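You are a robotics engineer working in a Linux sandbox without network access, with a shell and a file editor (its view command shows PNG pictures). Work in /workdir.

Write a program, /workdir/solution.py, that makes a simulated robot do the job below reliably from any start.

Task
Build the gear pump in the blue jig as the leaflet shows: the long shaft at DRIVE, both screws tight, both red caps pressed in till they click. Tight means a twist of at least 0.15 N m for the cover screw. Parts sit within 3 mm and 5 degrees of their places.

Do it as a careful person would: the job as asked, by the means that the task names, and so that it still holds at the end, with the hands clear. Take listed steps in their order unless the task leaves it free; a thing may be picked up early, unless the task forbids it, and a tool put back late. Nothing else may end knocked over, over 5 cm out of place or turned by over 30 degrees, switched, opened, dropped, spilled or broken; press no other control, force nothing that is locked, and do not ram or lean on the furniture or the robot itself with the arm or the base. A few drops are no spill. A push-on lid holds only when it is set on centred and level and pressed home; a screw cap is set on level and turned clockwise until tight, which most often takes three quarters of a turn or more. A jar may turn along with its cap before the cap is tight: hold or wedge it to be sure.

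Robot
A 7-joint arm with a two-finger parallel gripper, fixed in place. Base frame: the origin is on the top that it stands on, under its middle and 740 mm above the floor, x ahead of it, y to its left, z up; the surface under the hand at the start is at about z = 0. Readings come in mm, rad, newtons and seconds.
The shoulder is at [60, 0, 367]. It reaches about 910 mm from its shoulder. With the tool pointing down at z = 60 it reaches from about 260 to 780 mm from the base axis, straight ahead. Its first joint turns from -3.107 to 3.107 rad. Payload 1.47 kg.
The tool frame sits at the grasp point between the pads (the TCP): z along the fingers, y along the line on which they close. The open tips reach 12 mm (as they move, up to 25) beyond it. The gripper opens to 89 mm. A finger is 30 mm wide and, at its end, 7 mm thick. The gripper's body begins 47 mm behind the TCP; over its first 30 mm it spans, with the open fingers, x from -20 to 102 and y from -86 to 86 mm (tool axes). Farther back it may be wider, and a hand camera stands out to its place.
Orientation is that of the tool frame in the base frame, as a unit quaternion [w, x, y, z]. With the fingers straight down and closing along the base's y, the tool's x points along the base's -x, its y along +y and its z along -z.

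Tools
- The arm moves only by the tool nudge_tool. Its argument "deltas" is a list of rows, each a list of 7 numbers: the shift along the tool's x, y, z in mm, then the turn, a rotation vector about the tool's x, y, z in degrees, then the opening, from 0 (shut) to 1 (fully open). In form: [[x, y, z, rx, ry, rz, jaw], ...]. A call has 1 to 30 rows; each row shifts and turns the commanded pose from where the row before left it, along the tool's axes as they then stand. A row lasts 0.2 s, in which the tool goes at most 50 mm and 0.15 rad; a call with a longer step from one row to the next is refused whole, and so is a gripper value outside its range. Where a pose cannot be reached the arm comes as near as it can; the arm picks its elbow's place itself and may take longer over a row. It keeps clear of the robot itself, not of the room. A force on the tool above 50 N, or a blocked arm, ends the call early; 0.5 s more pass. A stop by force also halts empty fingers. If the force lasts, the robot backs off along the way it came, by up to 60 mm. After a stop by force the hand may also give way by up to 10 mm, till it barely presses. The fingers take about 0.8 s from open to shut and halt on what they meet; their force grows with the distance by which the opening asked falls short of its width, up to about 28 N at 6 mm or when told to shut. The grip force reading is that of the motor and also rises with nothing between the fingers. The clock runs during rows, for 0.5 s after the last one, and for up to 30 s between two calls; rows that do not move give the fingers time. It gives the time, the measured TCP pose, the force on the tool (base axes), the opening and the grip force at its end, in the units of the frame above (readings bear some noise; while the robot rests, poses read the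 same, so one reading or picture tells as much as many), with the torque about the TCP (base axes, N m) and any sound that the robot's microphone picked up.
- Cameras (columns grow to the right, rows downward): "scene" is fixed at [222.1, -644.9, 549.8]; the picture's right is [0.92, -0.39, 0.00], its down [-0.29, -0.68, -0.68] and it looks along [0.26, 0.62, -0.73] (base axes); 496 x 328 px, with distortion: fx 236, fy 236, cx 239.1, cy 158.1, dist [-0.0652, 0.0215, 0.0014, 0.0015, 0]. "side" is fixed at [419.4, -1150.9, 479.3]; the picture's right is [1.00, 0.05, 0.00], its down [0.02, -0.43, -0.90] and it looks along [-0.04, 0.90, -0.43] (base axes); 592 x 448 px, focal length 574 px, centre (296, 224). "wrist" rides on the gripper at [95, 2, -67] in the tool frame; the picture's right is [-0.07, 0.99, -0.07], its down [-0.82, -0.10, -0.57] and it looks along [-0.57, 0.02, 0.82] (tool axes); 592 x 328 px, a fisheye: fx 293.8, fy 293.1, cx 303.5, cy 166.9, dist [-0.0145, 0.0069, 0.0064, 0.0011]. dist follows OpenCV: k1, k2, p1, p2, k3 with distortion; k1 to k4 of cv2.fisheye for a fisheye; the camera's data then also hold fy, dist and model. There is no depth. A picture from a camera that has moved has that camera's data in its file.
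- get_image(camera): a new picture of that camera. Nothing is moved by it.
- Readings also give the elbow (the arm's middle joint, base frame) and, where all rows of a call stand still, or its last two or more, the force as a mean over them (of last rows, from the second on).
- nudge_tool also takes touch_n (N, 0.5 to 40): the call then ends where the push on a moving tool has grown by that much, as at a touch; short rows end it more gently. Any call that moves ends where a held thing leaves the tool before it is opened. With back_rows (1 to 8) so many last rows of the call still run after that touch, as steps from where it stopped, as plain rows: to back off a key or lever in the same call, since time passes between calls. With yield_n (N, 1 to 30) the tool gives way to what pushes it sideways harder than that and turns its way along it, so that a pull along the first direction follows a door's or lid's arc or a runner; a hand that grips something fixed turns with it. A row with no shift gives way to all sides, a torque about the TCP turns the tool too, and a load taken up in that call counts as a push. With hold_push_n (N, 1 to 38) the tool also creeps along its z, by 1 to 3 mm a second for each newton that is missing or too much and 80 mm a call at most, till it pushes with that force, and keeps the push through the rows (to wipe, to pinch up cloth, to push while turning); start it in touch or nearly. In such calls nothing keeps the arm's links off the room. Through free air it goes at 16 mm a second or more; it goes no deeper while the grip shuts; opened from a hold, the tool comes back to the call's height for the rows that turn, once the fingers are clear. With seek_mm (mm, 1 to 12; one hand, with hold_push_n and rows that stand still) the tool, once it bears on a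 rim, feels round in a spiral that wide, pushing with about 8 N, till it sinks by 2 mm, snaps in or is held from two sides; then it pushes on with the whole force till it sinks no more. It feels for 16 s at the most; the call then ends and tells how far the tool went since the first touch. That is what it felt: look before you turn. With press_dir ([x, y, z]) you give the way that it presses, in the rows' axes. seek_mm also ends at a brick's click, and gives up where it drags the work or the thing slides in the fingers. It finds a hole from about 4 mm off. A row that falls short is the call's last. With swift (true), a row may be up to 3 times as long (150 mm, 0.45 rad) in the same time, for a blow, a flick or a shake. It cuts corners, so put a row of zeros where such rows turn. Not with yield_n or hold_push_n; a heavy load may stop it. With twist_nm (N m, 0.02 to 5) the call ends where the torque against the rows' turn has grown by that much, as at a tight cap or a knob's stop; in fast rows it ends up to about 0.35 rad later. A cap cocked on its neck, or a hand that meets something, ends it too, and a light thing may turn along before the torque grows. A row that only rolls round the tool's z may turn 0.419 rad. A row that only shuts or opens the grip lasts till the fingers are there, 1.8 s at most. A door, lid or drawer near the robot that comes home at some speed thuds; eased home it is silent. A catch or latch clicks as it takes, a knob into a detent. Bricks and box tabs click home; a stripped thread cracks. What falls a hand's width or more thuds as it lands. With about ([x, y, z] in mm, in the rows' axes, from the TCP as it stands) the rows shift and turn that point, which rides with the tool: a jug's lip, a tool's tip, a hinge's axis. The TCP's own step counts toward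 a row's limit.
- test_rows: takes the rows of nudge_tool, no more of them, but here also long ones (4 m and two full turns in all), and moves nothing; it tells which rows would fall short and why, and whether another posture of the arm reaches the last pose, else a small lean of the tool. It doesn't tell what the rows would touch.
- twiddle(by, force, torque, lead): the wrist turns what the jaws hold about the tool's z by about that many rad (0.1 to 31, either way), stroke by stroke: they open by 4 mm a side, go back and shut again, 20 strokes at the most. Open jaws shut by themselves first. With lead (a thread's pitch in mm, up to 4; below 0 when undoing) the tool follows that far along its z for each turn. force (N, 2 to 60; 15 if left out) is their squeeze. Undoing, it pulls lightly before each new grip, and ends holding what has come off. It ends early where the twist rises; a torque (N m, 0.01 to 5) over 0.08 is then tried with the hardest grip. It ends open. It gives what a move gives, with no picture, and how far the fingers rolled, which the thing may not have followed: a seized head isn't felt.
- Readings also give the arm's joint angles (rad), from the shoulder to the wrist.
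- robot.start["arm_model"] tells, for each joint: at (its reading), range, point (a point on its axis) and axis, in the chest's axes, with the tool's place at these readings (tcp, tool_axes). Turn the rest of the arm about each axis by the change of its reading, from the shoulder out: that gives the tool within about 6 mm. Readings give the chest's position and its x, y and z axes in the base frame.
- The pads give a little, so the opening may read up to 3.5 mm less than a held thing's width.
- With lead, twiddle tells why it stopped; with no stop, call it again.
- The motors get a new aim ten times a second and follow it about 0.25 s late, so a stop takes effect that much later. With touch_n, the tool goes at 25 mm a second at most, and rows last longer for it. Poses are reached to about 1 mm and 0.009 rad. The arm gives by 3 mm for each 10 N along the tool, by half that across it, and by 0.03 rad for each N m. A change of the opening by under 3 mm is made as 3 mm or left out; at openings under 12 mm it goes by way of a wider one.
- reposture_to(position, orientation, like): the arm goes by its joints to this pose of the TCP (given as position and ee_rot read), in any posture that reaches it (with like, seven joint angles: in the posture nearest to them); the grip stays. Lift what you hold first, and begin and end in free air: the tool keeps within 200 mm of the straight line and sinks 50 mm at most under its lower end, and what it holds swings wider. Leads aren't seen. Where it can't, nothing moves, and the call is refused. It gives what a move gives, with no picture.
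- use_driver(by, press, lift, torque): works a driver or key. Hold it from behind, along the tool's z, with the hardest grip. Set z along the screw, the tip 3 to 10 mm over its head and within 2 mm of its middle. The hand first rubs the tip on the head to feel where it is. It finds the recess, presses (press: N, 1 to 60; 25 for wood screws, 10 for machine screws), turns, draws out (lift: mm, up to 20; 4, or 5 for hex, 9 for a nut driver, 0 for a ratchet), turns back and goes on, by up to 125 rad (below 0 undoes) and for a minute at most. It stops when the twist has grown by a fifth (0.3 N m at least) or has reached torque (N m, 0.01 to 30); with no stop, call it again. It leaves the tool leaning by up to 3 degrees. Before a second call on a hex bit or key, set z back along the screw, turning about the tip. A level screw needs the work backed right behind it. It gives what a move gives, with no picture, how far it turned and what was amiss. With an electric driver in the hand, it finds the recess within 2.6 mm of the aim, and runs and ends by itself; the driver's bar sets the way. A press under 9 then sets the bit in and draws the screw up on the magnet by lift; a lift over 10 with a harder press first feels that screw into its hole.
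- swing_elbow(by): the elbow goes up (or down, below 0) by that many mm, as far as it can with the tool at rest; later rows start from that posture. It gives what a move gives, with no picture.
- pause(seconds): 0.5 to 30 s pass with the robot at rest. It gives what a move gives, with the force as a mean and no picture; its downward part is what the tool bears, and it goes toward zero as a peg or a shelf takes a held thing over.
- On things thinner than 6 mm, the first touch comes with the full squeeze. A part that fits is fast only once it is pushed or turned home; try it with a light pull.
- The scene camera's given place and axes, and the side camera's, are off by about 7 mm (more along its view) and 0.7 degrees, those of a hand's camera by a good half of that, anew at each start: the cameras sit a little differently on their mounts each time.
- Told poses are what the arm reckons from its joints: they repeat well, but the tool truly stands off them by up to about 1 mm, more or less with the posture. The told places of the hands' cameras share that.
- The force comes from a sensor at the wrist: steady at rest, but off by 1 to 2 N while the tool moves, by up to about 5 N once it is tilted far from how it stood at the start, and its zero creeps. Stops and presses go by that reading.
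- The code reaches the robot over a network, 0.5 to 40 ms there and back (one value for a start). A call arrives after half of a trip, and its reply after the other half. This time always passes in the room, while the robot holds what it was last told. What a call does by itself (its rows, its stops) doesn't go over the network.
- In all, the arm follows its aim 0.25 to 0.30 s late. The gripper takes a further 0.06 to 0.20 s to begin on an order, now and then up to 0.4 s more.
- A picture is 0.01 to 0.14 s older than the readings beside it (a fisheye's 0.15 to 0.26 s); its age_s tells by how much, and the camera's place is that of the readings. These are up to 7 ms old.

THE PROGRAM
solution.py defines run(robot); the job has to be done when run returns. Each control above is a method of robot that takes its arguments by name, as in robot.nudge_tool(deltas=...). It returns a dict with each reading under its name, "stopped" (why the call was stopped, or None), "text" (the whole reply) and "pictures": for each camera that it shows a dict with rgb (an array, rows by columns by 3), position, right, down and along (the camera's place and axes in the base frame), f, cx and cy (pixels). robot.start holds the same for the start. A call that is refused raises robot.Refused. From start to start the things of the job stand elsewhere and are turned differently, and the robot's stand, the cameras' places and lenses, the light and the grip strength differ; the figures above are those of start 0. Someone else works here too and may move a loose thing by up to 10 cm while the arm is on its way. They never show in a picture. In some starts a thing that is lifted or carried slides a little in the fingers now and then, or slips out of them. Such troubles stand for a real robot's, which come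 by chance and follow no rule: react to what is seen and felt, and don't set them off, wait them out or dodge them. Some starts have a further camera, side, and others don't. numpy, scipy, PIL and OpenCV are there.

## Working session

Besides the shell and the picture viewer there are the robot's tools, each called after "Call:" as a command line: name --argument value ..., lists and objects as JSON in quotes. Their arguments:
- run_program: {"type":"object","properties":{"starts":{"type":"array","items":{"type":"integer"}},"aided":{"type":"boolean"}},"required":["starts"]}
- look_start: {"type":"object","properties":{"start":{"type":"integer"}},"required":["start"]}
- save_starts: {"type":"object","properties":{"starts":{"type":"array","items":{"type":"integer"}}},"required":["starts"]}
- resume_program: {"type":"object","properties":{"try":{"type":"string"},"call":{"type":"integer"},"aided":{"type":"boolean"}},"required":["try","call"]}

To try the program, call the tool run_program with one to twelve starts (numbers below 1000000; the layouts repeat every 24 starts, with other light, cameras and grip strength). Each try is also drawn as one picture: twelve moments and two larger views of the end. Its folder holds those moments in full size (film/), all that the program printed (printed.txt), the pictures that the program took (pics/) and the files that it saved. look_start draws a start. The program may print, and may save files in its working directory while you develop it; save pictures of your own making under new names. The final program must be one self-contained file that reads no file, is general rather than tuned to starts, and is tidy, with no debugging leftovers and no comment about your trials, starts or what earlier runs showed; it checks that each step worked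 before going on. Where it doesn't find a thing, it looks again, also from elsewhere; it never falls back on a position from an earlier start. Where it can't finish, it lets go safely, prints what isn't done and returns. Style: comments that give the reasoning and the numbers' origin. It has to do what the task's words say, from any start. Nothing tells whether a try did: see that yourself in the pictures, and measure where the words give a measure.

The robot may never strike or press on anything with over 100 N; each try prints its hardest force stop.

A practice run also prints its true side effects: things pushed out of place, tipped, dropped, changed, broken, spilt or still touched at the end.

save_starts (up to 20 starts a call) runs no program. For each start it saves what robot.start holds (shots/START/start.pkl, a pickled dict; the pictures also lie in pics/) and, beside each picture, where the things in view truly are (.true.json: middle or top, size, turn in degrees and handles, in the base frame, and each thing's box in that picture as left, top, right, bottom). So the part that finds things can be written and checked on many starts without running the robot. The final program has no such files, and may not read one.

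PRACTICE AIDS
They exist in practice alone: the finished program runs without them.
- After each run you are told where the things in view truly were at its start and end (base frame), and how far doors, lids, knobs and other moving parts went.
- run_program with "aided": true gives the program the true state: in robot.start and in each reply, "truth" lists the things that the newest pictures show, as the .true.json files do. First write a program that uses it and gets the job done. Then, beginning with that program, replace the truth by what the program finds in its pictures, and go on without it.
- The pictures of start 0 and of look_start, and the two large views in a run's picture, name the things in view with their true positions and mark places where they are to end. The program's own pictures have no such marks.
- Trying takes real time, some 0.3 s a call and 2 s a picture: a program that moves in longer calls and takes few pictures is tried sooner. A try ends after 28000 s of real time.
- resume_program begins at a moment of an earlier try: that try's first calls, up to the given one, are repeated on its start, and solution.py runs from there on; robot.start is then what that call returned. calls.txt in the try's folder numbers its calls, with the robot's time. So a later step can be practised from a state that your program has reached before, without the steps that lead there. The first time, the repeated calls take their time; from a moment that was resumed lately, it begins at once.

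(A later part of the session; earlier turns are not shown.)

```bash
cd /workdir && cat src/08_grips.py
```

```text
# ---------------------------------------------------------------------------------------------
# Choosing grips
# ---------------------------------------------------------------------------------------------
# A grip is the tool's pose in the part's frame. Costs are rough marks for risk; only their order
# matters.

LEANS = (-92, 38)       # beyond these the wrist or the camera comes down onto the bench
RELEASE = 7             # the jaws let go by opening this much wider than the part

Hold = namedtuple("Hold", "width grips costs fit_to_insert")
# Short is how far above its goal a part may be let go; step is the one whose seat the goal is, if any.
Goals = namedtuple("Goals", "poses costs short step")
Move = namedtuple("Move", "pose grip width opening goal short step")


def lean_of(pose):
    return np.degrees(np.arctan2(-pose[..., 2, 0], -pose[..., 2, 2]))


def on_pad(grips, width, points, rim=-1.0):
    """Which points of the part lie within the fingers' outline, grown by the rim. Pads are inset by 1 mm."""
    local = place(inverse(grips), points)
    depth = tip_reach(width) - local[..., 2]
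    return (np.abs(local[..., 0]) < 15 + min(rim, 2.5 * rim)) & (depth > -rim) & (depth < 35)


def slab_holds(kind):
    """Across the width, with the fingers' lowest corner at a height above the underside."""
    along, lean, height = combinations((0, 8, -8, 15, -15, 22, -22, 29, -29), range(-49, 36, 7), (1.5, 4, 8, 12))
    grips = (shift(along, 0, height + 15 * np.abs(np.sin(np.radians(lean)))) @ facing(0, lean)
             @ shift(0, 0, -tip_reach(54)))
    flank = block((-36, 36), (0, 0), (1, kind.length - 1), 2)
    touched = on_pad(grips, 54, flank)
    count = touched.sum(1) + 1e-9
    costs = 80 / count + np.abs(touched @ flank[:, 0] / count) / 6 + (height < 2)
    return [Hold(54, grips[count > 20], costs[count > 20], True)]


@functools.lru_cache
def flank_holds(kind, lying):
    """Across a round section, at any angle to the axis. A standing part is taken no lower than at its widest."""
    holds = []
    lowest = 0 if lying else kind.sections[:, 2].argmax()
    for low, high, radius in kind.sections[:1] if kind is KEY else kind.sections[lowest:]:
        anchors = np.arange(high - 7, low + 5, -12) if high - low > 20 else [(low + high) / 2]
        widest = 154 if lying else 49
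        anchor, lean, aside, depth = combinations(anchors, range(-widest, widest + 1, 7), range(-12, 13, 2), range(-3, 12))
        width = 2 * radius
        grips = shift(0, 0, anchor) @ facing(0, lean) @ shift(-aside, 0, depth - tip_reach(width))
        # The pads must reach past the widest line: by 1.5 mm, or on a gear to the next teeth. More is better.
        line = block((0, 0), (0, 0), (low + 0.7, high - 0.7), 0.5)
        covered = np.array([on_pad(grips, width, line + [past, 0, 0]) & on_pad(grips, width, line - [past, 0, 0])
                            for past in (5 if radius > 12 else 1.5) + np.arange(4)])
        touched, contact = covered[0], covered.mean((0, 2)) * (high - low - 1.4) + 1e-9
        good = (place(inverse(grips), kind.skin)[..., 2] > -35).all(1)      # clear of the gripper's body
        for start, end, wider in kind.sections[kind.sections[:, 2] > radius]:
            out = np.sqrt(wider ** 2 - radius ** 2)
            good &= ~on_pad(grips, width, block((-out, out), (0, 0), (start, end), 3), 1 + wider / 6).any(1)
        off_centre = np.abs((place(inverse(grips), line)[..., 0] * touched).sum(1)) / (touched.sum(1) + 1e-9)
        firm = good & (touched.mean(1) * (high - low - 1.4) > 4.4)
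        holds.append(Hold(width, grips[firm], (14 / contact + off_centre / 10)[firm], high == kind.length or kind is KEY))
        # A pinch with the pads' corners is enough to bring a light part to where it lies better.
        pinched = on_pad(grips, width, line).mean(1) * (high - low - 1.4)
        slight = good & ~firm & (pinched > 2)
        if lying and kind in (DOWEL, SCREW, CAP):
            holds.append(Hold(width, grips[slight], 6 + 14 / pinched[slight], False))
    return holds


def end_holds(kind, tilt):
    """A part that lies flat, by its two ends. The pads must come down to within a millimetre of its axis."""
    lean, aside, depth = combinations(range(-63, 36, 7), range(-13, 14), range(10))
    level = shift(0, 0, kind.length / 2) @ spin("y", -tilt)
    grips = level @ facing([[90], [-90]], lean) @ shift(-aside, 0, depth - tip_reach(kind.length))
    good = on_pad(grips, kind.length, level[:3, 2] + [[0, 0, 0], [0, 0, kind.length]]).all(-1)
    costs = 2 + 3 / (depth + 0.5) + 4 / (15 - np.abs(aside))
    return [Hold(kind.length, grips[good], np.tile(costs, (2, 1))[good], False)]


def handle_holds():
    """The standing key, its handle in the middle of the pads. Far from the shoulder the hand has to lean."""
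    lean = np.arange(-24, 25, 2)
    return [Hold(18, shift(0, 0, Key.HANDLE) @ facing(90, lean) @ shift(0, 0, -5), np.abs(lean) / 10, True)]


def holds_for(kind, tilt):
    if isinstance(kind, Slab):
        return slab_holds(kind)
    if kind is KEY:
        return flank_holds(kind, True) if tilt > 20 else handle_holds()
    return flank_holds(kind, tilt > 20) + (end_holds(kind, tilt) if abs(tilt - 90) < 8 else [])


class Planner:
    """Finds poses for the hand that clear the room and that the arm can take."""
    PLAYS = {5: 0, 3.5: 0.5, 2.5: 1.5, 1.6: 3.5}    # room on either side of a finger, and its cost
    ALONG_ROD = np.linspace([1, 0], [0, 1], 9)      # points along a rod, as shares of its two ends

    def __init__(self, arm, room):
        self.arm, self.room = arm, room
        # Fingers keep 1.5 mm over things, but only 0.7 over the bench top, which they can feel for.
        # Under the stand's plate the hand needs room to lift a little.
        self.low = HeightMap(room.table - 0.8, room.obstacles, under=OVERHANG - 13)
        self.reached = {}

    def awkwardness(self, tools):
        shoulder = self.arm.chain.shoulder
        turn = wrap(heading_of(tools) - bearing(shoulder - point(tools)) - self.arm.favour)
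        lean = lean_of(tools)
        wrist = point(tools, z=-WRIST_LENGTH) - shoulder
        cramp = np.maximum(0, 260 - np.linalg.norm(wrist[..., :2], axis=-1))
        strain = np.maximum(0, np.linalg.norm(wrist, axis=-1) + 15 - WRIST_REACH)
        # Within 25 mm and 30 degrees of a grip that failed, a pose is shunned; after two failures it is barred.
        snagged = sum((np.linalg.norm(point(tools) - point(snag), axis=-1) < 25)
                      * ramp((tools * snag)[..., :3, :3].sum((-2, -1)), 2.73, 2.95) for snag in self.arm.snags)
        allowed = (lean > LEANS[0]) & (lean < LEANS[1]) & (snagged < 1.5) & self.arm.within_reach(tools)
        costs = np.abs(turn) / 150 + np.abs(lean) / 30 + cramp / 60 + strain / 15 + 3 * snagged
        return np.where(allowed, costs, np.inf)

    def reaches(self, tool, roughly=False):
        """Whether the arm can work there. To save time a no also holds for poses close by, and roughly so does a yes."""
        key = tuple(np.round(np.r_[point(tool) / 40, tool[:3, :3].ravel() * 20]))
        if key not in self.reached or (self.reached[key] and not roughly):
            self.reached[key] = self.arm.posture_for(self.room, tool, Arm.LIFT) is not None
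        return self.reached[key]

    def finger_room(self, tools, opening, play):
        return self.low.headroom(place(tools, finger_points(opening)), play) - 1.5

    def body_room(self, tools, opening, play=5):
        return self.room.above(place(tools, body_points(opening)), play + 3, self.low.under).min(-1) - play - 1

    def picks(self, seen, goals):
        """Ways to take the part that clear the room, the best first: (number, pose, grip, width, opening)."""
        kind, tilt = seen.kind, tilt_of(seen.pose)
        holds, slab = holds_for(kind, tilt), isinstance(kind, Slab)
        poses = [seen.pose]
        if kind.reversible and tilt > 20:
            poses.append(seen.pose @ shift(0, 0, kind.length) @ spin("x", 180))
        families, rows = [], []
        for pose, (number, hold) in itertools.product(poses, enumerate(holds)):
            if 20 < tilt < 160 and not slab:
                # A round flank can also be taken with the hand tipped sideways, away from something tall.
                sideways = (0, 11, -11) if hold.width < 19 else (0,)
                rolls = bearing(-pose[2, :3]) + sum(combinations((0, 180), sideways))
            else:
                rolls = range(0, 360, 180 if slab or kind is KEY else 9)
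            for roll in rolls if hold.fit_to_insert or not goals.step else []:
                tools = pose @ spin("z", roll) @ hold.grips
                lean = lean_of(goals.poses[0] @ spin("z", roll) @ hold.grips)
                tipped = np.abs(tools[:, 2, 1])
                costs = hold.costs + 1.2 * self.awkwardness(tools) + np.abs(lean) / 60 + 12 * tipped
                usable = np.isfinite(costs) & (tipped < (0.7 if slab else 0.2)) & (lean > LEANS[0]) & (lean < LEANS[1])
                tips = rectangle(-15, 15, -hold.width / 2 - 8, hold.width / 2 + 8, tip_reach(hold.width))
                usable = np.flatnonzero(usable & (self.low.headroom(place(tools, tips), 1.6) > 1.4))
                for play, extra in self.PLAYS.items():
                    rows.append(np.float32([costs[usable] + extra, np.full(len(usable), len(families)), usable]).T)
                    families.append((pose, roll, number, play))
        rows = np.vstack(rows)
        rows = rows[np.argsort(rows[:, 0])[:150000], 1:].astype(int)
        for first in range(0, len(rows), 800):
            chunk = rows[first:first + 800]
            found = {}
            for family in np.unique(chunk[:, 0]):
                pose, roll, number, play = families[family]
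                width = holds[number].width
                opening = max(width + 2 * play, 12.5)       # narrower openings go by way of wider ones
                ranks = np.flatnonzero(chunk[:, 0] == family)
                grips = spin("z", roll) @ holds[number].grips[chunk[ranks, 1]]
                for room in (lambda tools: self.finger_room(tools, opening, play),
                             lambda tools: self.finger_room(tools, width, play),
                             lambda tools: self.body_room(tools, opening, play)):
                    clear = room(pose @ grips) >= 0
                    ranks, grips = ranks[clear], grips[clear]
                # Only on the idler, whose teeth must mesh, does it matter from which side it is taken.
                side = roll % Gear.period if kind is IDLER_GEAR else 0
                found.update({rank: ((number, chunk[rank, 1], side), pose, grip, width, opening)
                              for rank, grip in zip(ranks, grips)})
            yield from (found[rank] for rank in sorted(found))

    def placing(self, grip, width, goals):
        """The best of the goals for this grip and how far above it the fingers must stop, or None."""
        tools = goals.poses @ grip
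        costs = goals.costs + self.awkwardness(tools)
        usable = np.flatnonzero(np.isfinite(costs))
        usable = usable[self.finger_room(tools[usable], width, 1.6) >= -goals.short]
        options = []
        for play, extra in self.PLAYS.items() if len(usable) else []:
            short = -np.min([np.zeros(len(usable)), self.body_room(tools[usable], width + RELEASE, play)]
                            + [self.finger_room(tools[usable], width + wider, play) for wider in (0, RELEASE)], 0)
            options += [(costs[k] + extra + gap / 4, k, gap) for k, gap in zip(usable, short) if gap <= goals.short]
        return next(((goals.poses[k], gap) for _, k, gap in sorted(options) if self.reaches(raised(tools[k], gap))), None)

    def move(self, seen, goals):
        """The best way to take the part and bring it to one of the goals, or None."""
        hopeless = set()
        for number, pose, grip, width, opening in self.picks(seen, goals):
            if number not in hopeless and self.reaches(pose @ grip, roughly=True):
                placing = self.placing(grip, width, goals)
                if not placing:
                    hopeless.add(number)
                elif self.reaches(pose @ grip):
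                    return Move(pose, grip, width, opening, *placing, goals.step)
        return None

    def touch(self, target):
        """A pose in which the shut fingertips rest on the target point."""
        heading, aside = combinations(range(0, 360, 10), (0, 4, -4, 8, -8))
        tools = shift(*target) @ facing(heading) @ shift(aside, 0, -tip_reach(0))
        options = [(self.awkwardness(tools[k]) + abs(aside[k]) / 4 + extra, k) for play, extra in self.PLAYS.items()
                   for k in np.flatnonzero((self.finger_room(tools, 0, play) > -2) & (self.body_room(tools, 0) > 0))]
        for _, k in sorted(options):
            if self.reaches(tools[k]):
                return tools[k]
        raise NoWay("the fingers cannot get at the part")

    def stroke(self, head, grip, width):
        """The widest clockwise stroke of the key in a screw's head: the key's first yaw, and the angle."""
        yaws = np.arange(0, 360, 15)
        handiest = yaws[np.argsort(self.awkwardness(shift(*head) @ spin("z", yaws) @ grip))[:13]]
        for angle, middle in itertools.product((240, 180, 120, 60), handiest):
            first = middle + angle / 2 + 15
            tools = shift(*head) @ spin("z", first - np.arange(-10, angle + 41, 10)) @ grip
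            posture = self.arm.posture_for(self.room, tools[0], 40) if self.body_room(tools, width).min() > 5 else None
            for tool in tools if posture is not None else []:
                posture, there = self.arm.chain.follow(tool, posture, 6)
                if not there[0] or self.room.headroom(self.arm.chain.forearm_points(posture), 0)[0] < 10:
                    posture = None
                    break
            if posture is not None:
                return first, angle
        raise NoWay("there is no room to turn the screw")

    def handiness(self, spots, frame):
        """A mark for places on the bench: room for the fingers and the hand, at an easy distance from the shoulder."""
        distance = np.linalg.norm(spots[..., :2] - self.arm.chain.shoulder[:2], axis=-1)
        merit = -np.maximum(0, np.abs(distance - 430) - 70) / 4 - np.maximum(0, distance - WRIST_REACH)
        # The bench ends 225 mm before the jig, and round parts roll.
        merit -= 3 * np.maximum(0, -130 - (spots - point(frame)) @ frame[:3, 1])
        return merit + sum(np.minimum(self.room.space(spots, frame[2, 3] + height), enough)
                           for height, enough in ((1, 75), (90, 100)))

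    def free_spots(self, frame, count=3):
        """The handiest places near the jig."""
        spots = place(frame, block((-260, 420), (-170, 170), (0, 0), 10))
        merit = self.handiness(spots, frame) - np.linalg.norm(spots - point(frame), axis=1) / 30
        for _ in range(count):
            best = spots[merit.argmax()]
            merit[np.linalg.norm(spots - best, axis=1) < 70] = -np.inf
            yield best

    def rake(self, seen, frame):
        """A stroke of the shut fingers' corner that shoves the part to a handier place: its first and last pose.

        In plan the part is taken as a rod that drags on its two ends, and the corner as a 14 mm disc.
        """
        kind = seen.kind
        if isinstance(kind, Slab):
            rod, radius = [[-19, 0, 0], [19, 0, 0]], 27
        else:
            rod, radius = [[0, 0, 5], [0, 0, kind.length - 5]], kind.sections[:, 2].mean()
        rod = place(seen.pose, rod) * [1, 1, 0] + [0, 0, seen.spot[2, 3] + 1.2]
        way, aside = combinations(heading_of(frame) + np.arange(0, 360, 10), np.linspace(-1, 1, 9) * (np.linalg.norm(rod[1] - rod[0]) / 2 + 2))
        run_up = np.linalg.norm(rod[1] - rod[0]) / 2 + radius + 25
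        paths = place(shift(*rod.mean(0)) @ spin("z", way) @ shift(0, aside, 0), block((-run_up, 80), (0, 0), (0, 0), 3))
        rods = self.shoved(rod, radius, paths)
        gains = (self.handiness(rods, frame) - self.handiness(rod, frame)).mean(-1)
        # Where it lies now it cannot be taken, so any other place is worth a little.
        gains = np.maximum(gains, gains / 20) + np.minimum(np.linalg.norm(rods - rod, axis=-1).mean(-1), 15) / 4
        moved = np.abs(rods - rod).max((2, 3)) > 0.01
        unhindered = self.low.headroom(self.ALONG_ROD @ rods, round(radius - 2)) > 0
        crowded = Planner(self.arm, HeightMap(self.room.table, self.room.obstacles + kind.obstacles(seen.pose)))
        options = []
        promising = np.argsort(-(gains * np.cumprod(unhindered | ~moved, 1)).max(1))[:160]
        # The fingers land as close before the part as they can.
        before = np.maximum(0, moved[promising].argmax(1)[:, None] - [2, 4, 7])
        for turn, lean, tip in itertools.product(range(-108, 109, 18), (-12, -25, -40, -55, 15, 30), (0, 17, -17, 32, -32, 45, -45)):
            hand = (spin("z", bearing(self.arm.chain.shoulder - rod[0]) + turn) @ spin("x", tip) @ facing(0, lean)
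                    @ shift(-15 * np.sign(lean), 0, -tip_reach(0)))
            hand = raised(hand, -place(hand, finger_points(0))[:, 2].min())
            tools = shift(*np.moveaxis(paths[promising[:, None], before], -1, 0)) @ hand
            lands = self.arm.within_reach(tools)
            lands[lands] = crowded.finger_room(tools[lands], 0, 2.5) > 0
            lands[lands] = self.body_room(tools[lands], 0, 2.5) > 0
            for rank in np.flatnonzero(lands.any(1))[:12]:
                k, first = promising[rank], before[rank, lands[rank].argmax()]
                tools = shift(*paths[k, first:].T) @ hand
                clear = (self.finger_room(tools, 0, 2.5) > 0) & (self.body_room(tools, 0, 2.5) > 0)
                won = gains[k, first:] * np.cumprod(clear & self.arm.within_reach(tools) & (unhindered | ~moved)[k, first:])
                if won.max() > 1:
                    options.append((3 * self.awkwardness(tools[0]) + abs(tip) / 3 - won.max(), tools[0], tools[won.argmax()]))
        for cost, start, stop in sorted(options, key=lambda option: option[0]):
            if np.isfinite(cost) and self.reaches(start) and self.reaches(stop):
                return start, stop
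        self.arm.snags.clear()      # with nothing else left, the grips that failed get another chance
        raise NoWay("the fingers can neither take the part nor shove it")

    def shoved(self, rod, radius, paths):
        """Where the rod's two ends get to, step by step, as the fingers' corner goes along each path."""
        rods, length, history = np.tile(rod, (len(paths), 1, 1)), np.linalg.norm(rod[1] - rod[0]), []
        ahead, around = unit(paths[:, -1] - paths[:, 0]), circle(0, 0, 0, 2, 4)
        for fingers in np.swapaxes(paths, 0, 1):
            share = np.clip(((fingers - rods[:, 0]) * (rods[:, 1] - rods[:, 0])).sum(1) / (length ** 2 + 1e-9), 0, 1)
            weights = np.c_[1 - share, share][..., None]
            gap = (weights * rods).sum(1) - fingers
            # Within 37 degrees of head-on, the rod sticks to the fingers instead of glancing off.
            way = np.where((unit(gap) * ahead).sum(1, keepdims=True) > 0.8, ahead, unit(gap))
            push = way * np.maximum(0, radius + 7 - np.linalg.norm(gap, axis=1, keepdims=True))
            rods = rods + weights / (weights ** 2).sum(1, keepdims=True) * push[:, None]
            rods = rods.mean(1, keepdims=True) + unit(rods - rods[:, ::-1]) * length / 2
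            # Where the rod meets a wall, it slides along it.
            space = self.room.space((self.ALONG_ROD @ rods)[:, :, None] + around, rod[0, 2])
            sunk = np.clip(radius - space.mean(2, keepdims=True), 0, 1.5)
            rods = rods + self.ALONG_ROD.T @ (unit(space @ around) * sunk) / np.maximum(1, self.ALONG_ROD.T @ (sunk > 0))
            history.append(rods)
        return np.stack(history, 1)
```

```bash
cd /workdir && cat src/03_robot.py
```

```text
# ---------------------------------------------------------------------------------------------
# The robot's shape and the room around it
# ---------------------------------------------------------------------------------------------

def tip_reach(opening):
    """How far the fingertips stand beyond the TCP: they swing on 55 mm links, from 12 to 25 mm."""
    return np.sqrt(55 ** 2 - (np.asarray(opening) / 2 - 9.5) ** 2) - 30


def both_sides(*blocks):
    points = np.vstack(blocks)
    return np.vstack([points, points * [1, -1, 1]])


def finger_points(opening):
    """The fingers in the tool frame: 30 wide, 7 thick at the end and 13 farther up, first along a rib."""
    inner, tip = opening / 2, tip_reach(opening)
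    return both_sides(block((-15, 15), (inner, inner + 7), (tip - 7, tip), 4),
                      block((-8, 8), (inner + 10, inner + 13), (tip - 8, tip - 8), 4),
                      block((-15, 15), (inner, inner + 13), (tip - 35, tip - 14), 7))


# Gripper body, connector box, camera with its bracket, and wrist, as measured in side pictures.
HAND_BODY = np.vstack([block((-27, 27), (-50, 50), (-47, -75), 14),
                       block((-37, 37), (-52, 52), (-90, -150), 18),
                       block((-55, -30), (-20, 20), (-85, -125), 13),
                       block((75, 110), (-18, 18), (-62, -105), 12),
                       block((40, 70), (-10, 10), (-95, -135), 15)]
                      + [circle(0, 0, z, 47, 14) for z in range(-165, -290, -20)])
WRIST_LENGTH = 247      # from the TCP back to the level of the sixth joint (arm_model)
WRIST_REACH = 712       # that point's reach from the shoulder, less 10 mm to keep the elbow bent


def body_points(opening):
    inner, tip = opening / 2, tip_reach(opening)
    return np.vstack([HAND_BODY,
                      both_sides(block((-18, 18), (inner + 2, inner + 18), (tip - 52, tip - 38), 12),
                                 block((-15, 15), (inner + 18, inner + 44), (-65, tip - 58), 14))])


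class Chain:
    """Kinematics of the arm, from robot.start["arm_model"]. Works on stacks of postures."""
    SPARE = np.array([0.08, 0.08, 0.08, 0.16, 0.08, 0.08, 0.08])    # the robot shuns the joints' ends, most the elbow's

    def __init__(self, start, tool):
        model = start["arm_model"]
        chest = rigid(start["chest position"], np.array(start["chest axes"]).T)
        self.rest = np.array(model["at"])
        self.low, self.high = np.array(model["range"]).T
        self.points = place(chest, model["point"])
        self.axes = unit(np.array(model["axis"]) @ chest[:3, :3].T)
        self.skews = [np.cross(np.eye(3), axis) for axis in self.axes]
        self.tool = tool
        self.shoulder = self.points[0]

    def forward(self, postures):
        """The tool's pose, and a point and the axis of each joint."""
        angles = np.atleast_2d(postures) - self.rest
        pose = np.tile(np.eye(4), (len(angles), 1, 1))
        points, axes = [], []
        for angle, centre, axis, skew in zip(angles.T, self.points, self.axes, self.skews):
            points.append(point(pose, *centre))
            axes.append(pose[:, :3, :3] @ axis)
            step = np.tile(np.eye(4), (len(angles), 1, 1))
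            angle = angle[:, None, None]
            step[:, :3, :3] += np.sin(angle) * skew + (1 - np.cos(angle)) * (skew @ skew)
            step[:, :3, 3] = centre - step[:, :3, :3] @ centre
            pose = pose @ step
        return pose @ self.tool, np.stack(points, 1), np.stack(axes, 1)

    def follow(self, goals, postures, rounds=25):
        """Damped least squares from the given postures. Also tells which ones got there."""
        postures = np.array(np.atleast_2d(postures), float)
        scale = 300     # mm that count as much as one rad
        for left in range(rounds, 0, -1):
            pose, points, axes = self.forward(postures)
            turn = goals[..., :3, :3] @ np.swapaxes(pose[:, :3, :3], 1, 2)
            error = np.c_[(goals[..., :3, 3] - pose[:, :3, 3]) / scale,
                          Rotation.from_matrix(turn).as_rotvec()][..., None]
            columns = np.concatenate([np.cross(axes, pose[:, None, :3, 3] - points) / scale, axes], 2)
            jacobian = np.swapaxes(columns, 1, 2)
            # The spare joint keeps the elbow up; the last rounds only close the error.
            drift = np.zeros(postures.shape + (1,))
            drift[:, 2, 0] = -0.3 * postures[:, 2] * (left > 10)
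            gain = columns @ inverse(jacobian @ columns + 1e-3 * np.eye(6))
            step = (gain @ (error - jacobian @ drift) + drift)[..., 0]
            step *= np.minimum(1, 0.4 / (np.abs(step).max(1, keepdims=True) + 1e-9))
            postures = np.clip(postures + step, self.low + self.SPARE, self.high - self.SPARE)
        return postures, np.linalg.norm(error[..., 0], axis=1) * scale < 1

    def solve(self, goal):
        """Postures that reach the goal, the plainest first."""
        base = np.radians(bearing(point(goal, z=-WRIST_LENGTH) - self.shoulder))
        seeds = [[base, 0.3, 0, 1.8, forearm, 1.2, roll] for forearm in (-1, 0, 1) for roll in (-2, 0, 2)]
        postures, there = self.follow(goal, seeds, 40)
        postures = postures[there & (np.abs(postures[:, 2]) < 0.6)]
        return postures[np.argsort(np.abs(postures[:, [2, 4, 6]]) @ [1, 0.3, 0.1])]

    def forearm_points(self, postures):
        """The underside of the wrist and the forearm, a tube of 58 mm radius."""
        joints = self.forward(postures)[1]
        share = np.linspace(0, 1, 7)[:, None]
        centres = np.concatenate([joints[:, 5:6] + share * (joints[:, 3:4] - joints[:, 5:6]),
                                  (joints[:, 5:6] + joints[:, 6:7]) / 2], 1)
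        bowl = np.vstack([circle(0, 0, -10, 57, 8), circle(0, 0, -45, 37, 8), [[0, 0, -58]]])
        return (centres[:, :, None] + bowl).reshape(len(joints), -1, 3)


# The robot's own stand, as measured in pictures: a plate, the height from which it overhangs its
# round foot, a post on it and the arm's first link.
STAND_PLATE = rectangle(-140, 139, -131, 220, 102)
OVERHANG = 70
STAND = [STAND_PLATE, circle(0, 0, 103, 120), circle(-105, 175, 900, 50), circle(60, 0, 420, 70)]


class HeightMap:
    """Everything on the bench stands on it, so one height for each square millimetre will do.

    An obstacle is a set of points: their hull in plan, as high as the highest of them. A pose that
    clears the map can also be reached and left straight from above, unless a height is given below
    which things may go in under the stand's plate. Things not yet found may stand up to the unseen height.
    """
    CORNER = np.array([-500, -1100])
    SIZE = (2200, 1700)

    def __init__(self, table, obstacles, under=-np.inf, unseen=-np.inf):
        self.table, self.under, self.unseen = table, under, unseen
        self.obstacles = sorted(obstacles, key=lambda points: points[:, 2].max())
        self.heights = np.array([table] + [points[:, 2].max() for points in self.obstacles])
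        self.layers, self.spaces = {}, {}

    def layer(self, margin):
        """The number of the height in each cell, with every obstacle grown sideways by the margin."""
        if margin not in self.layers:
            self.layers[margin] = np.zeros(self.SIZE, np.uint8)
            rim = circle(0, 0, 0, max(margin - 0.5, 0), 12)[:, :2]      # drawing adds half a cell
            for number, points in enumerate(self.obstacles, 1):
                grown = (points[:, None, :2] + rim - self.CORNER).reshape(-1, 2)
                hull = cv2.convexHull(np.round(grown * 16).astype(np.int32))
                cv2.fillConvexPoly(self.layers[margin], hull, number, shift=4)
        return self.layers[margin]

    def above(self, points, margin, under=-np.inf):
        cells = np.round(points[..., :2] - self.CORNER).astype(np.int32)
        rows, columns = cells[..., 1].clip(0, self.SIZE[0] - 1), cells[..., 0].clip(0, self.SIZE[1] - 1)
        heights = self.heights[self.layer(margin)[rows, columns]]
        sheltered = (heights == STAND_PLATE[0, 2]) & (points[..., 2] < max(self.under, under))
        return points[..., 2] - np.where(sheltered, self.table, heights)

    def headroom(self, points, margin):
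        return self.above(points, margin).min(-1)

    def space(self, points, height):
        """The level distance from each point to the nearest thing that rises above that height."""
        if height not in self.spaces:
            free = (self.heights <= height).astype(np.uint8)[self.layer(0)]
            self.spaces[height] = cv2.distanceTransform(free, cv2.DIST_L2, 5)
        return View.sample(self.spaces[height], points[..., :2] - self.CORNER)

    def hides(self, points, eye):
        """Which points cannot be seen from the eye."""
        rays = points[..., None, :] + np.arange(3, 130, 4)[:, None] * unit(eye - points)[..., None, :]
        return self.above(rays, 0, OVERHANG).min(-1) < 0


# ---------------------------------------------------------------------------------------------
# Moving the arm
# ---------------------------------------------------------------------------------------------

class Arm:
    """The robot's controls, in terms of poses."""
    MARGIN = 12         # kept all round on the way from place to place
    LIFT = 70           # from where it works, the hand must be able to rise by so much

    def __init__(self, robot):
        self.robot = robot
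        self.sounds = ""
        self.take(robot.start)
        self.chain = Chain(robot.start, self.pose)
        self.opening = self.width       # the opening last asked for
        self.load = np.zeros((0, 3))    # points of the held part, in the tool frame
        self.favour = 0                 # the hand's preferred turn; it changes so that no attempt repeats a failed one
        self.snags = []                 # poses at which a grip came to nothing

    def take(self, reply):
        w, x, y, z = reply["ee_rot"]
        self.pose = rigid(reply["position"], Rotation.from_quat([x, y, z, w]).as_matrix())
        self.posture = np.array(reply["joint angles"])
        self.force = np.array(reply["contact_force"])
        self.torque = np.array(reply["wrist_torque"])
        self.width = reply["width"]
        self.stopped = reply.get("stopped") or ""
        self.sounds += " ".join(line for line in reply.get("text", "").splitlines() if line.startswith("heard"))

    @property
    def height(self):
        return self.pose[2, 3]

    def heard_click(self):
        return "snap" in self.sounds or "click" in self.sounds

    def row(self, motion=(0, 0, 0, 0, 0, 0), opening=None):
        opening = self.opening if opening is None else opening
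        jaw = min(1.0, (opening + 0.5) / 89.3) if opening > 0 else 0.0   # from the width readings
        return [float(value) for value in motion] + [float(jaw)]

    def run(self, rows, **options):
        """Runs the rows, 30 to a call. Returns why they were stopped, or ""."""
        for first in range(0, len(rows), 30):
            self.take(self.robot.nudge_tool(deltas=rows[first:first + 30], **options))
            self.check_load()
            if self.stopped:
                break
        return self.stopped

    def check_load(self):
        if len(self.load) and ("left the tool" in self.stopped or self.width < 3):
            self.load = self.load[:0]
            raise Setback("the part slipped out of the fingers")

    def rows_through(self, poses):
        return [self.row(untwist(inverse(a) @ b)) for a, b in zip(poses, poses[1:])]

    def line(self, start, goal, step):
        """Rows for a straight move; 8 degrees a row is just under the 0.15 rad allowed."""
        motion = untwist(inverse(start) @ goal)
        count = int(max(1, np.ceil(np.linalg.norm(motion[:3]) / step), np.ceil(np.linalg.norm(motion[3:]) / 8)))
        return self.rows_through(between(start, goal, count))

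    def move(self, *goals, step=40, **options):
        """Straight lines through the goals. A still row at each lets the lagging arm catch up."""
        rows = []
        for start, goal in zip((self.pose,) + goals, goals):
            rows += self.line(start, goal, step) + [self.row()]
        return self.run(rows, **options)

    def glide(self, *goals):
        """Through the goals without a halt."""
        self.run([row for start, goal in zip((self.pose,) + goals, goals) for row in self.line(start, goal, 40)]
                 + [self.row()])

    def settle(self, goal):
        """Takes out what a move fell short by. Steps under 0.4 mm are lost in the joints."""
        for _ in range(2):
            error = untwist(inverse(self.pose) @ goal)
            if np.linalg.norm(point(goal)[:2] - point(self.pose)[:2]) > 0.4 or np.abs(error[3:]).max() > 0.5:
                self.move(goal)

    def feel(self, goal, step=2.5, force=3):
        """Creeps toward the goal and tells whether something was touched on the way.

        3 N is above the 1 to 2 N by which the reading is off in motion.
        """
        return bool(self.move(goal, step=step, touch_n=force))

    def give(self, force):
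        """How the tool shifts and turns (base axes) under a force.

        The stated 3 mm for 10 N along the tool and half that across, plus the joints' own give;
        their stiffness (N m per rad) is fitted to pose readings under load.
        """
        pose, points, axes = (values[0] for values in self.chain.forward(self.posture))
        levers = np.cross(axes, point(pose) - points)
        angles = levers @ force / 1000 / [1700, 1450, 700, 580, 1300, 1900, 800]
        along = self.pose[:3, 2]
        return np.array([angles @ levers + 0.15 * (force + along * (along @ force)), np.degrees(angles @ axes)])

    def press(self, force, floor, until=lambda: False):
        """Pushes straight down, harder step by step, till the tool is at the floor or sinks no more.

        Left to itself the arm would give sideways and cock the part, so that is made up for.
        Returns the tool's lowest height.
        """
        start, sunk = self.pose, 1
        for _ in range(16):
            if self.height < floor or until() or (self.force[2] > force - 2.5 and sunk < 0.3):
                break
            drift = [(point(start) - point(self.pose)) * [1, 1, 0], untwist(start @ inverse(self.pose))[3:]]
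            before = self.height
            self.ease(0.7 * np.array(drift) - self.give([0, 0, min(self.force[2] + 8, force)] - self.force))
            sunk = before - self.height
            if self.stopped:
                break
        lowest = self.height
        if self.force[2] > 5:
            self.ease(self.give(self.force))
        return lowest

    def ease(self, motion):
        half = self.row((motion @ self.pose[:3, :3]).ravel() / 2)
        self.run([half, half, self.row()])

    def jaws(self, opening):
        self.opening = opening
        if opening > 0:
            self.load = self.load[:0]
        self.run([self.row()])

    def outline(self, poses, opening):
        return place(poses, np.vstack([finger_points(opening), body_points(opening), self.load]))

    def headroom(self, room, poses, opening):
        """The least height of the hand and its load over what lies within the margin."""
        return room.headroom(self.outline(poses, opening), self.MARGIN)

    def within_reach(self, poses):
        return np.linalg.norm(point(poses, z=-WRIST_LENGTH) - self.chain.shoulder, axis=-1) < WRIST_REACH

    def posture_for(self, room, goal, lift=0):
        """A posture that reaches the goal clear of the room, or None.

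        For a plan, the hand must also be able to rise by the lift, with 0.2 rad to spare in each joint.
        The last joint is let off: a level hand with its camera on top always brings it near its end.
        """
        if not self.within_reach(goal):
            return None
        for posture in self.chain.solve(goal)[:3]:
            if room.headroom(self.chain.forearm_points(posture), 0)[0] > (10 if lift else 5):
                both, there = self.chain.follow(raised(goal, np.array([0, lift])), [posture, posture], 12)
                spare = np.minimum(both - self.chain.low, self.chain.high - both)
                if not lift or (there.all() and (spare > 6 * [0.2] + [0.1 if goal[2, 2] > -0.75 else 0.2]).all()):
                    return posture
        return None

    def route(self, room, goal, posture, opening):
        """The lowest way that clears the room: up, across by the joints, and down.

        Returns the poses of the way up, and the poses and postures of the way across.
        """
        ends = np.stack([self.pose, goal])
        start, end = ends = raised(ends, np.maximum(0, self.MARGIN - self.headroom(room, ends, opening)))
        for level in np.arange(ends[:, 2, 3].min(), 560, 15):
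            tops = raised(ends, np.maximum(0, level - ends[:, 2, 3]))
            both, there = self.chain.follow(tops, [self.posture, posture], 12)
            postures = np.linspace(*both, 41)
            across = self.chain.forward(postures)[0]
            # Where a joint runs out on the way up, the hand comes as near as it can.
            across[[0, -1]] = np.where(there[:, None, None], tops, across[[0, -1]])
            way = np.concatenate([between(start, across[0], 5), across, between(across[-1], end, 5)])
            forearm = self.chain.forearm_points(postures[1:])
            clear = (room.above(forearm, 0) > 3) | (forearm[..., 2] > 300)      # up there is only the robot itself
            if (clear.all() and self.headroom(room, way, opening).min() > self.MARGIN - 2
                    and self.outline(across, opening)[..., 2].min() > room.unseen + self.MARGIN - 2):
                return (start, across[0]), across, postures
        raise NoWay("no clear way was found for the arm")

    def travel(self, room, goal, opening, like=None):
        """Goes to a goal in free air, in a posture like the given one. On the way the jaws take the opening."""
        posture = self.posture_for(room, goal) if like is None else self.chain.follow(goal, like)[0][0]
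        if posture is None:
            raise NoWay("the arm cannot reach the pose")
        up, across, postures = self.route(room, goal, posture, max(self.width, opening))
        if up[-1][2, 3] > self.height + 1:
            self.glide(*up)
        # Over a short way the straight line is as good as the joints' own.
        short = np.abs(postures[-1] - self.posture).max() < 0.6
        if short or not self.cross(across, postures):
            self.opening = opening
            self.move(*[across[-1]] * bool(short), goal)
        if np.abs(untwist(inverse(self.pose) @ goal)).max() > 4:
            raise Setback(f"the arm did not get to its pose ({self.stopped})")

    def cross(self, poses, postures):
        """Goes by the joints; a way that bulges too much for one call is halved. Returns why it was stopped, or ""."""
        x, y, z, w = Rotation.from_matrix(poses[-1, :3, :3]).as_quat().tolist()
        try:
            self.take(self.robot.reposture_to(position=point(poses[-1]).tolist(), orientation=[w, x, y, z],
                                              like=postures[-1].tolist()))
        except self.robot.Refused:
            half = len(poses) // 2
            if half < 5:
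                return self.move(poses[-1])
            return self.cross(poses[:half + 1], postures[:half + 1]) or self.cross(poses[half:], postures[half:])
        self.check_load()
        return self.stopped
```

```bash
cd /workdir && diff v/src_bak7/08_grips.py src/08_grips.py; cat t58.py; cat t56.py; cat t43.py; cat par; ls -d */ | head -30; ls runs 2>/dev/null | tail -12; cat lg ev
```

```text
96a97
>     ALONG_ROD = np.linspace([1, 0], [0, 1], 9)      # points along a rod, as shares of its two ends
135c136
<         holds = holds_for(kind, tilt)
---
>         holds, slab = holds_for(kind, tilt), isinstance(kind, Slab)
141c142
<             if 20 < tilt < 160:
---
>             if 20 < tilt < 160 and not slab:
146c147
<                 rolls = range(0, 360, 180 if isinstance(kind, (Slab, Key)) else 9)
---
>                 rolls = range(0, 360, 180 if slab or kind is KEY else 9)
152c153
<                 usable = np.isfinite(costs) & (tipped < 0.2) & (lean > LEANS[0]) & (lean < LEANS[1])
---
>                 usable = np.isfinite(costs) & (tipped < (0.7 if slab else 0.2)) & (lean > LEANS[0]) & (lean < LEANS[1])
266a268,269
>         # Where it lies now it cannot be taken, so any other place is worth a little.
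>         gains = np.maximum(gains, gains / 20) + np.minimum(np.linalg.norm(rods - rod, axis=-1).mean(-1), 15) / 4
268,269c271
<         middles = rods[:, :, :1] + np.linspace(0, 1, 5)[:, None] * (rods[:, :, 1:] - rods[:, :, :1])
<         unhindered = self.low.headroom(middles, round(radius - 2)) > 0
---
>         unhindered = self.low.headroom(self.ALONG_ROD @ rods, round(radius - 2)) > 0
272c274
<         promising = np.argsort(-(gains * np.cumprod(unhindered | ~moved, 1)).max(1))[:90]
---
>         promising = np.argsort(-(gains * np.cumprod(unhindered | ~moved, 1)).max(1))[:160]
288c290
<                 if won.max() > 2:
---
>                 if won.max() > 1:
292a295
>         self.arm.snags.clear()      # with nothing else left, the grips that failed get another chance
308,310c311,314
<             # An end that meets a wall slides along it.
<             space = self.room.space(rods[:, :, None] + around, rod[0, 2])
<             rods = rods + unit(space @ around) * np.clip(radius - space.mean(2, keepdims=True), 0, 1.5)
---
>             # Where the rod meets a wall, it slides along it.
>             space = self.room.space((self.ALONG_ROD @ rods)[:, :, None] + around, rod[0, 2])
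>             sunk = np.clip(radius - space.mean(2, keepdims=True), 0, 1.5)
>             rods = rods + self.ALONG_ROD.T @ (unit(space @ around) * sunk) / np.maximum(1, self.ALONG_ROD.T @ (sunk > 0))
from t43 import *
A=[(2,SCREW,298,14,201,85.5),(1,SCREW,217,51,46,85.5),(1,SCREW,205,19,304,85.5),(4,DOWEL,271,31,227,90),(14,SCREW,275,19,129,85.5),(23,SCREW,337,103,170,85.5),(9,SCREW,332,-31,98.5,85.5),(14,SCREW,383,53,70,85.5),(17,SCREW,228.2,-77,168,85.5),(1,IDLER_GEAR,266,-58,42,90)]
for i in sys.argv[1:]:
    a=A[int(i)]; t=time.time(); r=trial(*a,True); print(i,a[0],a[2:],r if not r or isinstance(r,str) else r[0],'%.0fs'%(time.time()-t))
"""random hard places near the racks"""
from t43 import *
import io,contextlib
for s in map(int,sys.argv[1:]):
    rng=np.random.default_rng(s); out=[]; job,B=mk(s); R=HeightMap(B.top[2,3],B.fixtures()); n=0
    while n<6:
        K,tilt=[(SCREW,85.5),(SCREW,85.5),(DOWEL,90),(CAP,90),(BUSH,90)][rng.integers(5)]
        x,y,yaw=rng.integers(-90,350),rng.integers(-150,110),rng.integers(360)
        pts=place(B.top@shift(x,y,0)@spin('z',yaw)@K.resting(tilt),np.vstack([K.skin,(K.skin+K.skin[::-1])/2]))
        if not 0.3<R.space(pts,B.top[2,3]+1).min()<5: continue
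        with contextlib.redirect_stdout(io.StringIO()): r=trial(s,K,x,y,yaw,tilt)
        if r is None: continue
        n+=1; r=r if isinstance(r,str) else r[0]
        out.append(r if '!' not in r else '%s(%s %d %d %d)'%(r,K.name,x,y,yaw))
    print(s,' '.join(out),flush=True)
"""hard places: args kind x y yaw tilt"""
from t19 import *
np.set_printoptions(precision=0, suppress=True, linewidth=200)
def trial(s,K,x,y,yaw,tilt,verbose=False):
    job,B=mk(s); jy=heading_of(B.jig); i=next(i for i,st in enumerate(STEPS) if st.kind is K); step=STEPS[i]
    for st in STEPS[:i]:
        p=next(p for p in B.parts if p.kind is st.kind and p.seat is None); p.seen=None; p.seat=shift(*st.seat)
    part=next(p for p in B.parts if p.kind is K); put(part,B.top@shift(x,y,0)@spin('z',yaw),tilt); seq=''
    room=B.room(part); pts=place(part.seen.pose,np.vstack([K.skin,(K.skin+K.skin[::-1])/2])); pts[:,2]=B.top[2,3]+1
    if room.above(pts,0,70).min()<0: return None
    for k in range(10):
        try:
            m=job.choose_move(part,step)
            if m: w=job.hand.way_out(m.pose@m.grip,m.opening,place(m.pose,K.skin)); return seq+'M',w[0],point(w[1])
            a,b=Planner(job.arm,room).rake(part.seen,B.top); seq+='R'; w=job.hand.way_out(a,0); print('    way',w[0],point(w[1]),B.room().above(place(raised(between(np.eye(4),w[1],20),w[0]),job.arm.outline(a,0)),1.6,66).min())
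        except Setback as e: return seq+'!!'
        zz=[0,0,part.seen.spot[2,3]+1.2]; c=[15*np.sign(lean_of(a)),0,tip_reach(0)]
        rod=place(part.seen.pose,[[0,0,5],[0,0,K.length-5]] if not isinstance(K,Slab) else [[-19,0,0],[19,0,0]])*[1,1,0]+zz
        new=Planner(job.arm,room).shoved(rod,27 if isinstance(K,Slab) else K.sections[:,2].mean(),np.linspace(point(a,*c),point(b,*c),40)[None]*[1,1,0]+zz)[0,-1]
        if verbose: print('   RAKE',K.name,'h%.0f l%.0f r%.1f'%(wrap(heading_of(a)-jy),lean_of(a),a[2,1]),*place(inverse(B.jig),[point(a,*c),point(b,*c),*rod,*new])[:,:2].round())
        M=shift(*new[0])@spin('z',bearing(new[1]-new[0])-bearing(rod[1]-rod[0]))@shift(*-rod[0]); put(part,M@part.seen.spot,part.seen.tilt)
    return seq+'!!loop'
if __name__=='__main__':
    for a in ((17,SCREW,228.2,-77,168,85.5),(17,SCREW,220.4,-79.4,173,85.5),(17,SCREW,200,-81,177,85.5),(17,SCREW,200,-81,3,85.5),(17,SCREW,220,-42,183,85.5),(14,SCREW,383,53,70,85.5),(1,IDLER_GEAR,266,-58,42,90)):
        t=time.time(); print(a[0],a[2:],trial(*a,True),'%.0fs'%(time.time()-t))
#!/bin/bash
# par script args... : splits the args over two processes
s=$1; shift; a=(); b=(); i=0
for x in "$@"; do if (( i++ % 2 )); then b+=($x); else a+=($x); fi; done
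export OMP_NUM_THREADS=1 OPENBLAS_NUM_THREADS=1
python3 $s "${a[@]}" > v/o1.txt 2>&1 & python3 $s "${b[@]}" > v/o2.txt 2>&1; wait; cat v/o1.txt v/o2.txt
__pycache__/
bg/
dev/
pics/
runs/
shots/
src/
start0/
v/
044_start59
045_start56
046_start60
046_start62
046_start63
046_start64
046_start65
046_start66
046_start67
046_start68
046_start69
046_start70
#!/bin/bash
awk -v a=$2 -v b=$3 '$1>=a&&$1<=b' runs/$1/log.txt | grep -v "picture \[" | sed -E 's/  +/ /g; s/\[ /[/g; s/ \]/]/g; s/\/move//; s/\/visit//;s/insert\/lower/L/' | cut -c1-${W:-150}
#!/bin/bash
# events of a run: ev RUN [from to]
awk -v a=${2:-0} -v b=${3:-99999} '$1>=a&&$1<=b&&$3~/^[A-Z]/' runs/$1/log.txt | sed -E 's/  +/ /g; s/\[ /[/g; s/ \]/]/g; s/ top in tool//' | cut -c1-${W:-150}
```

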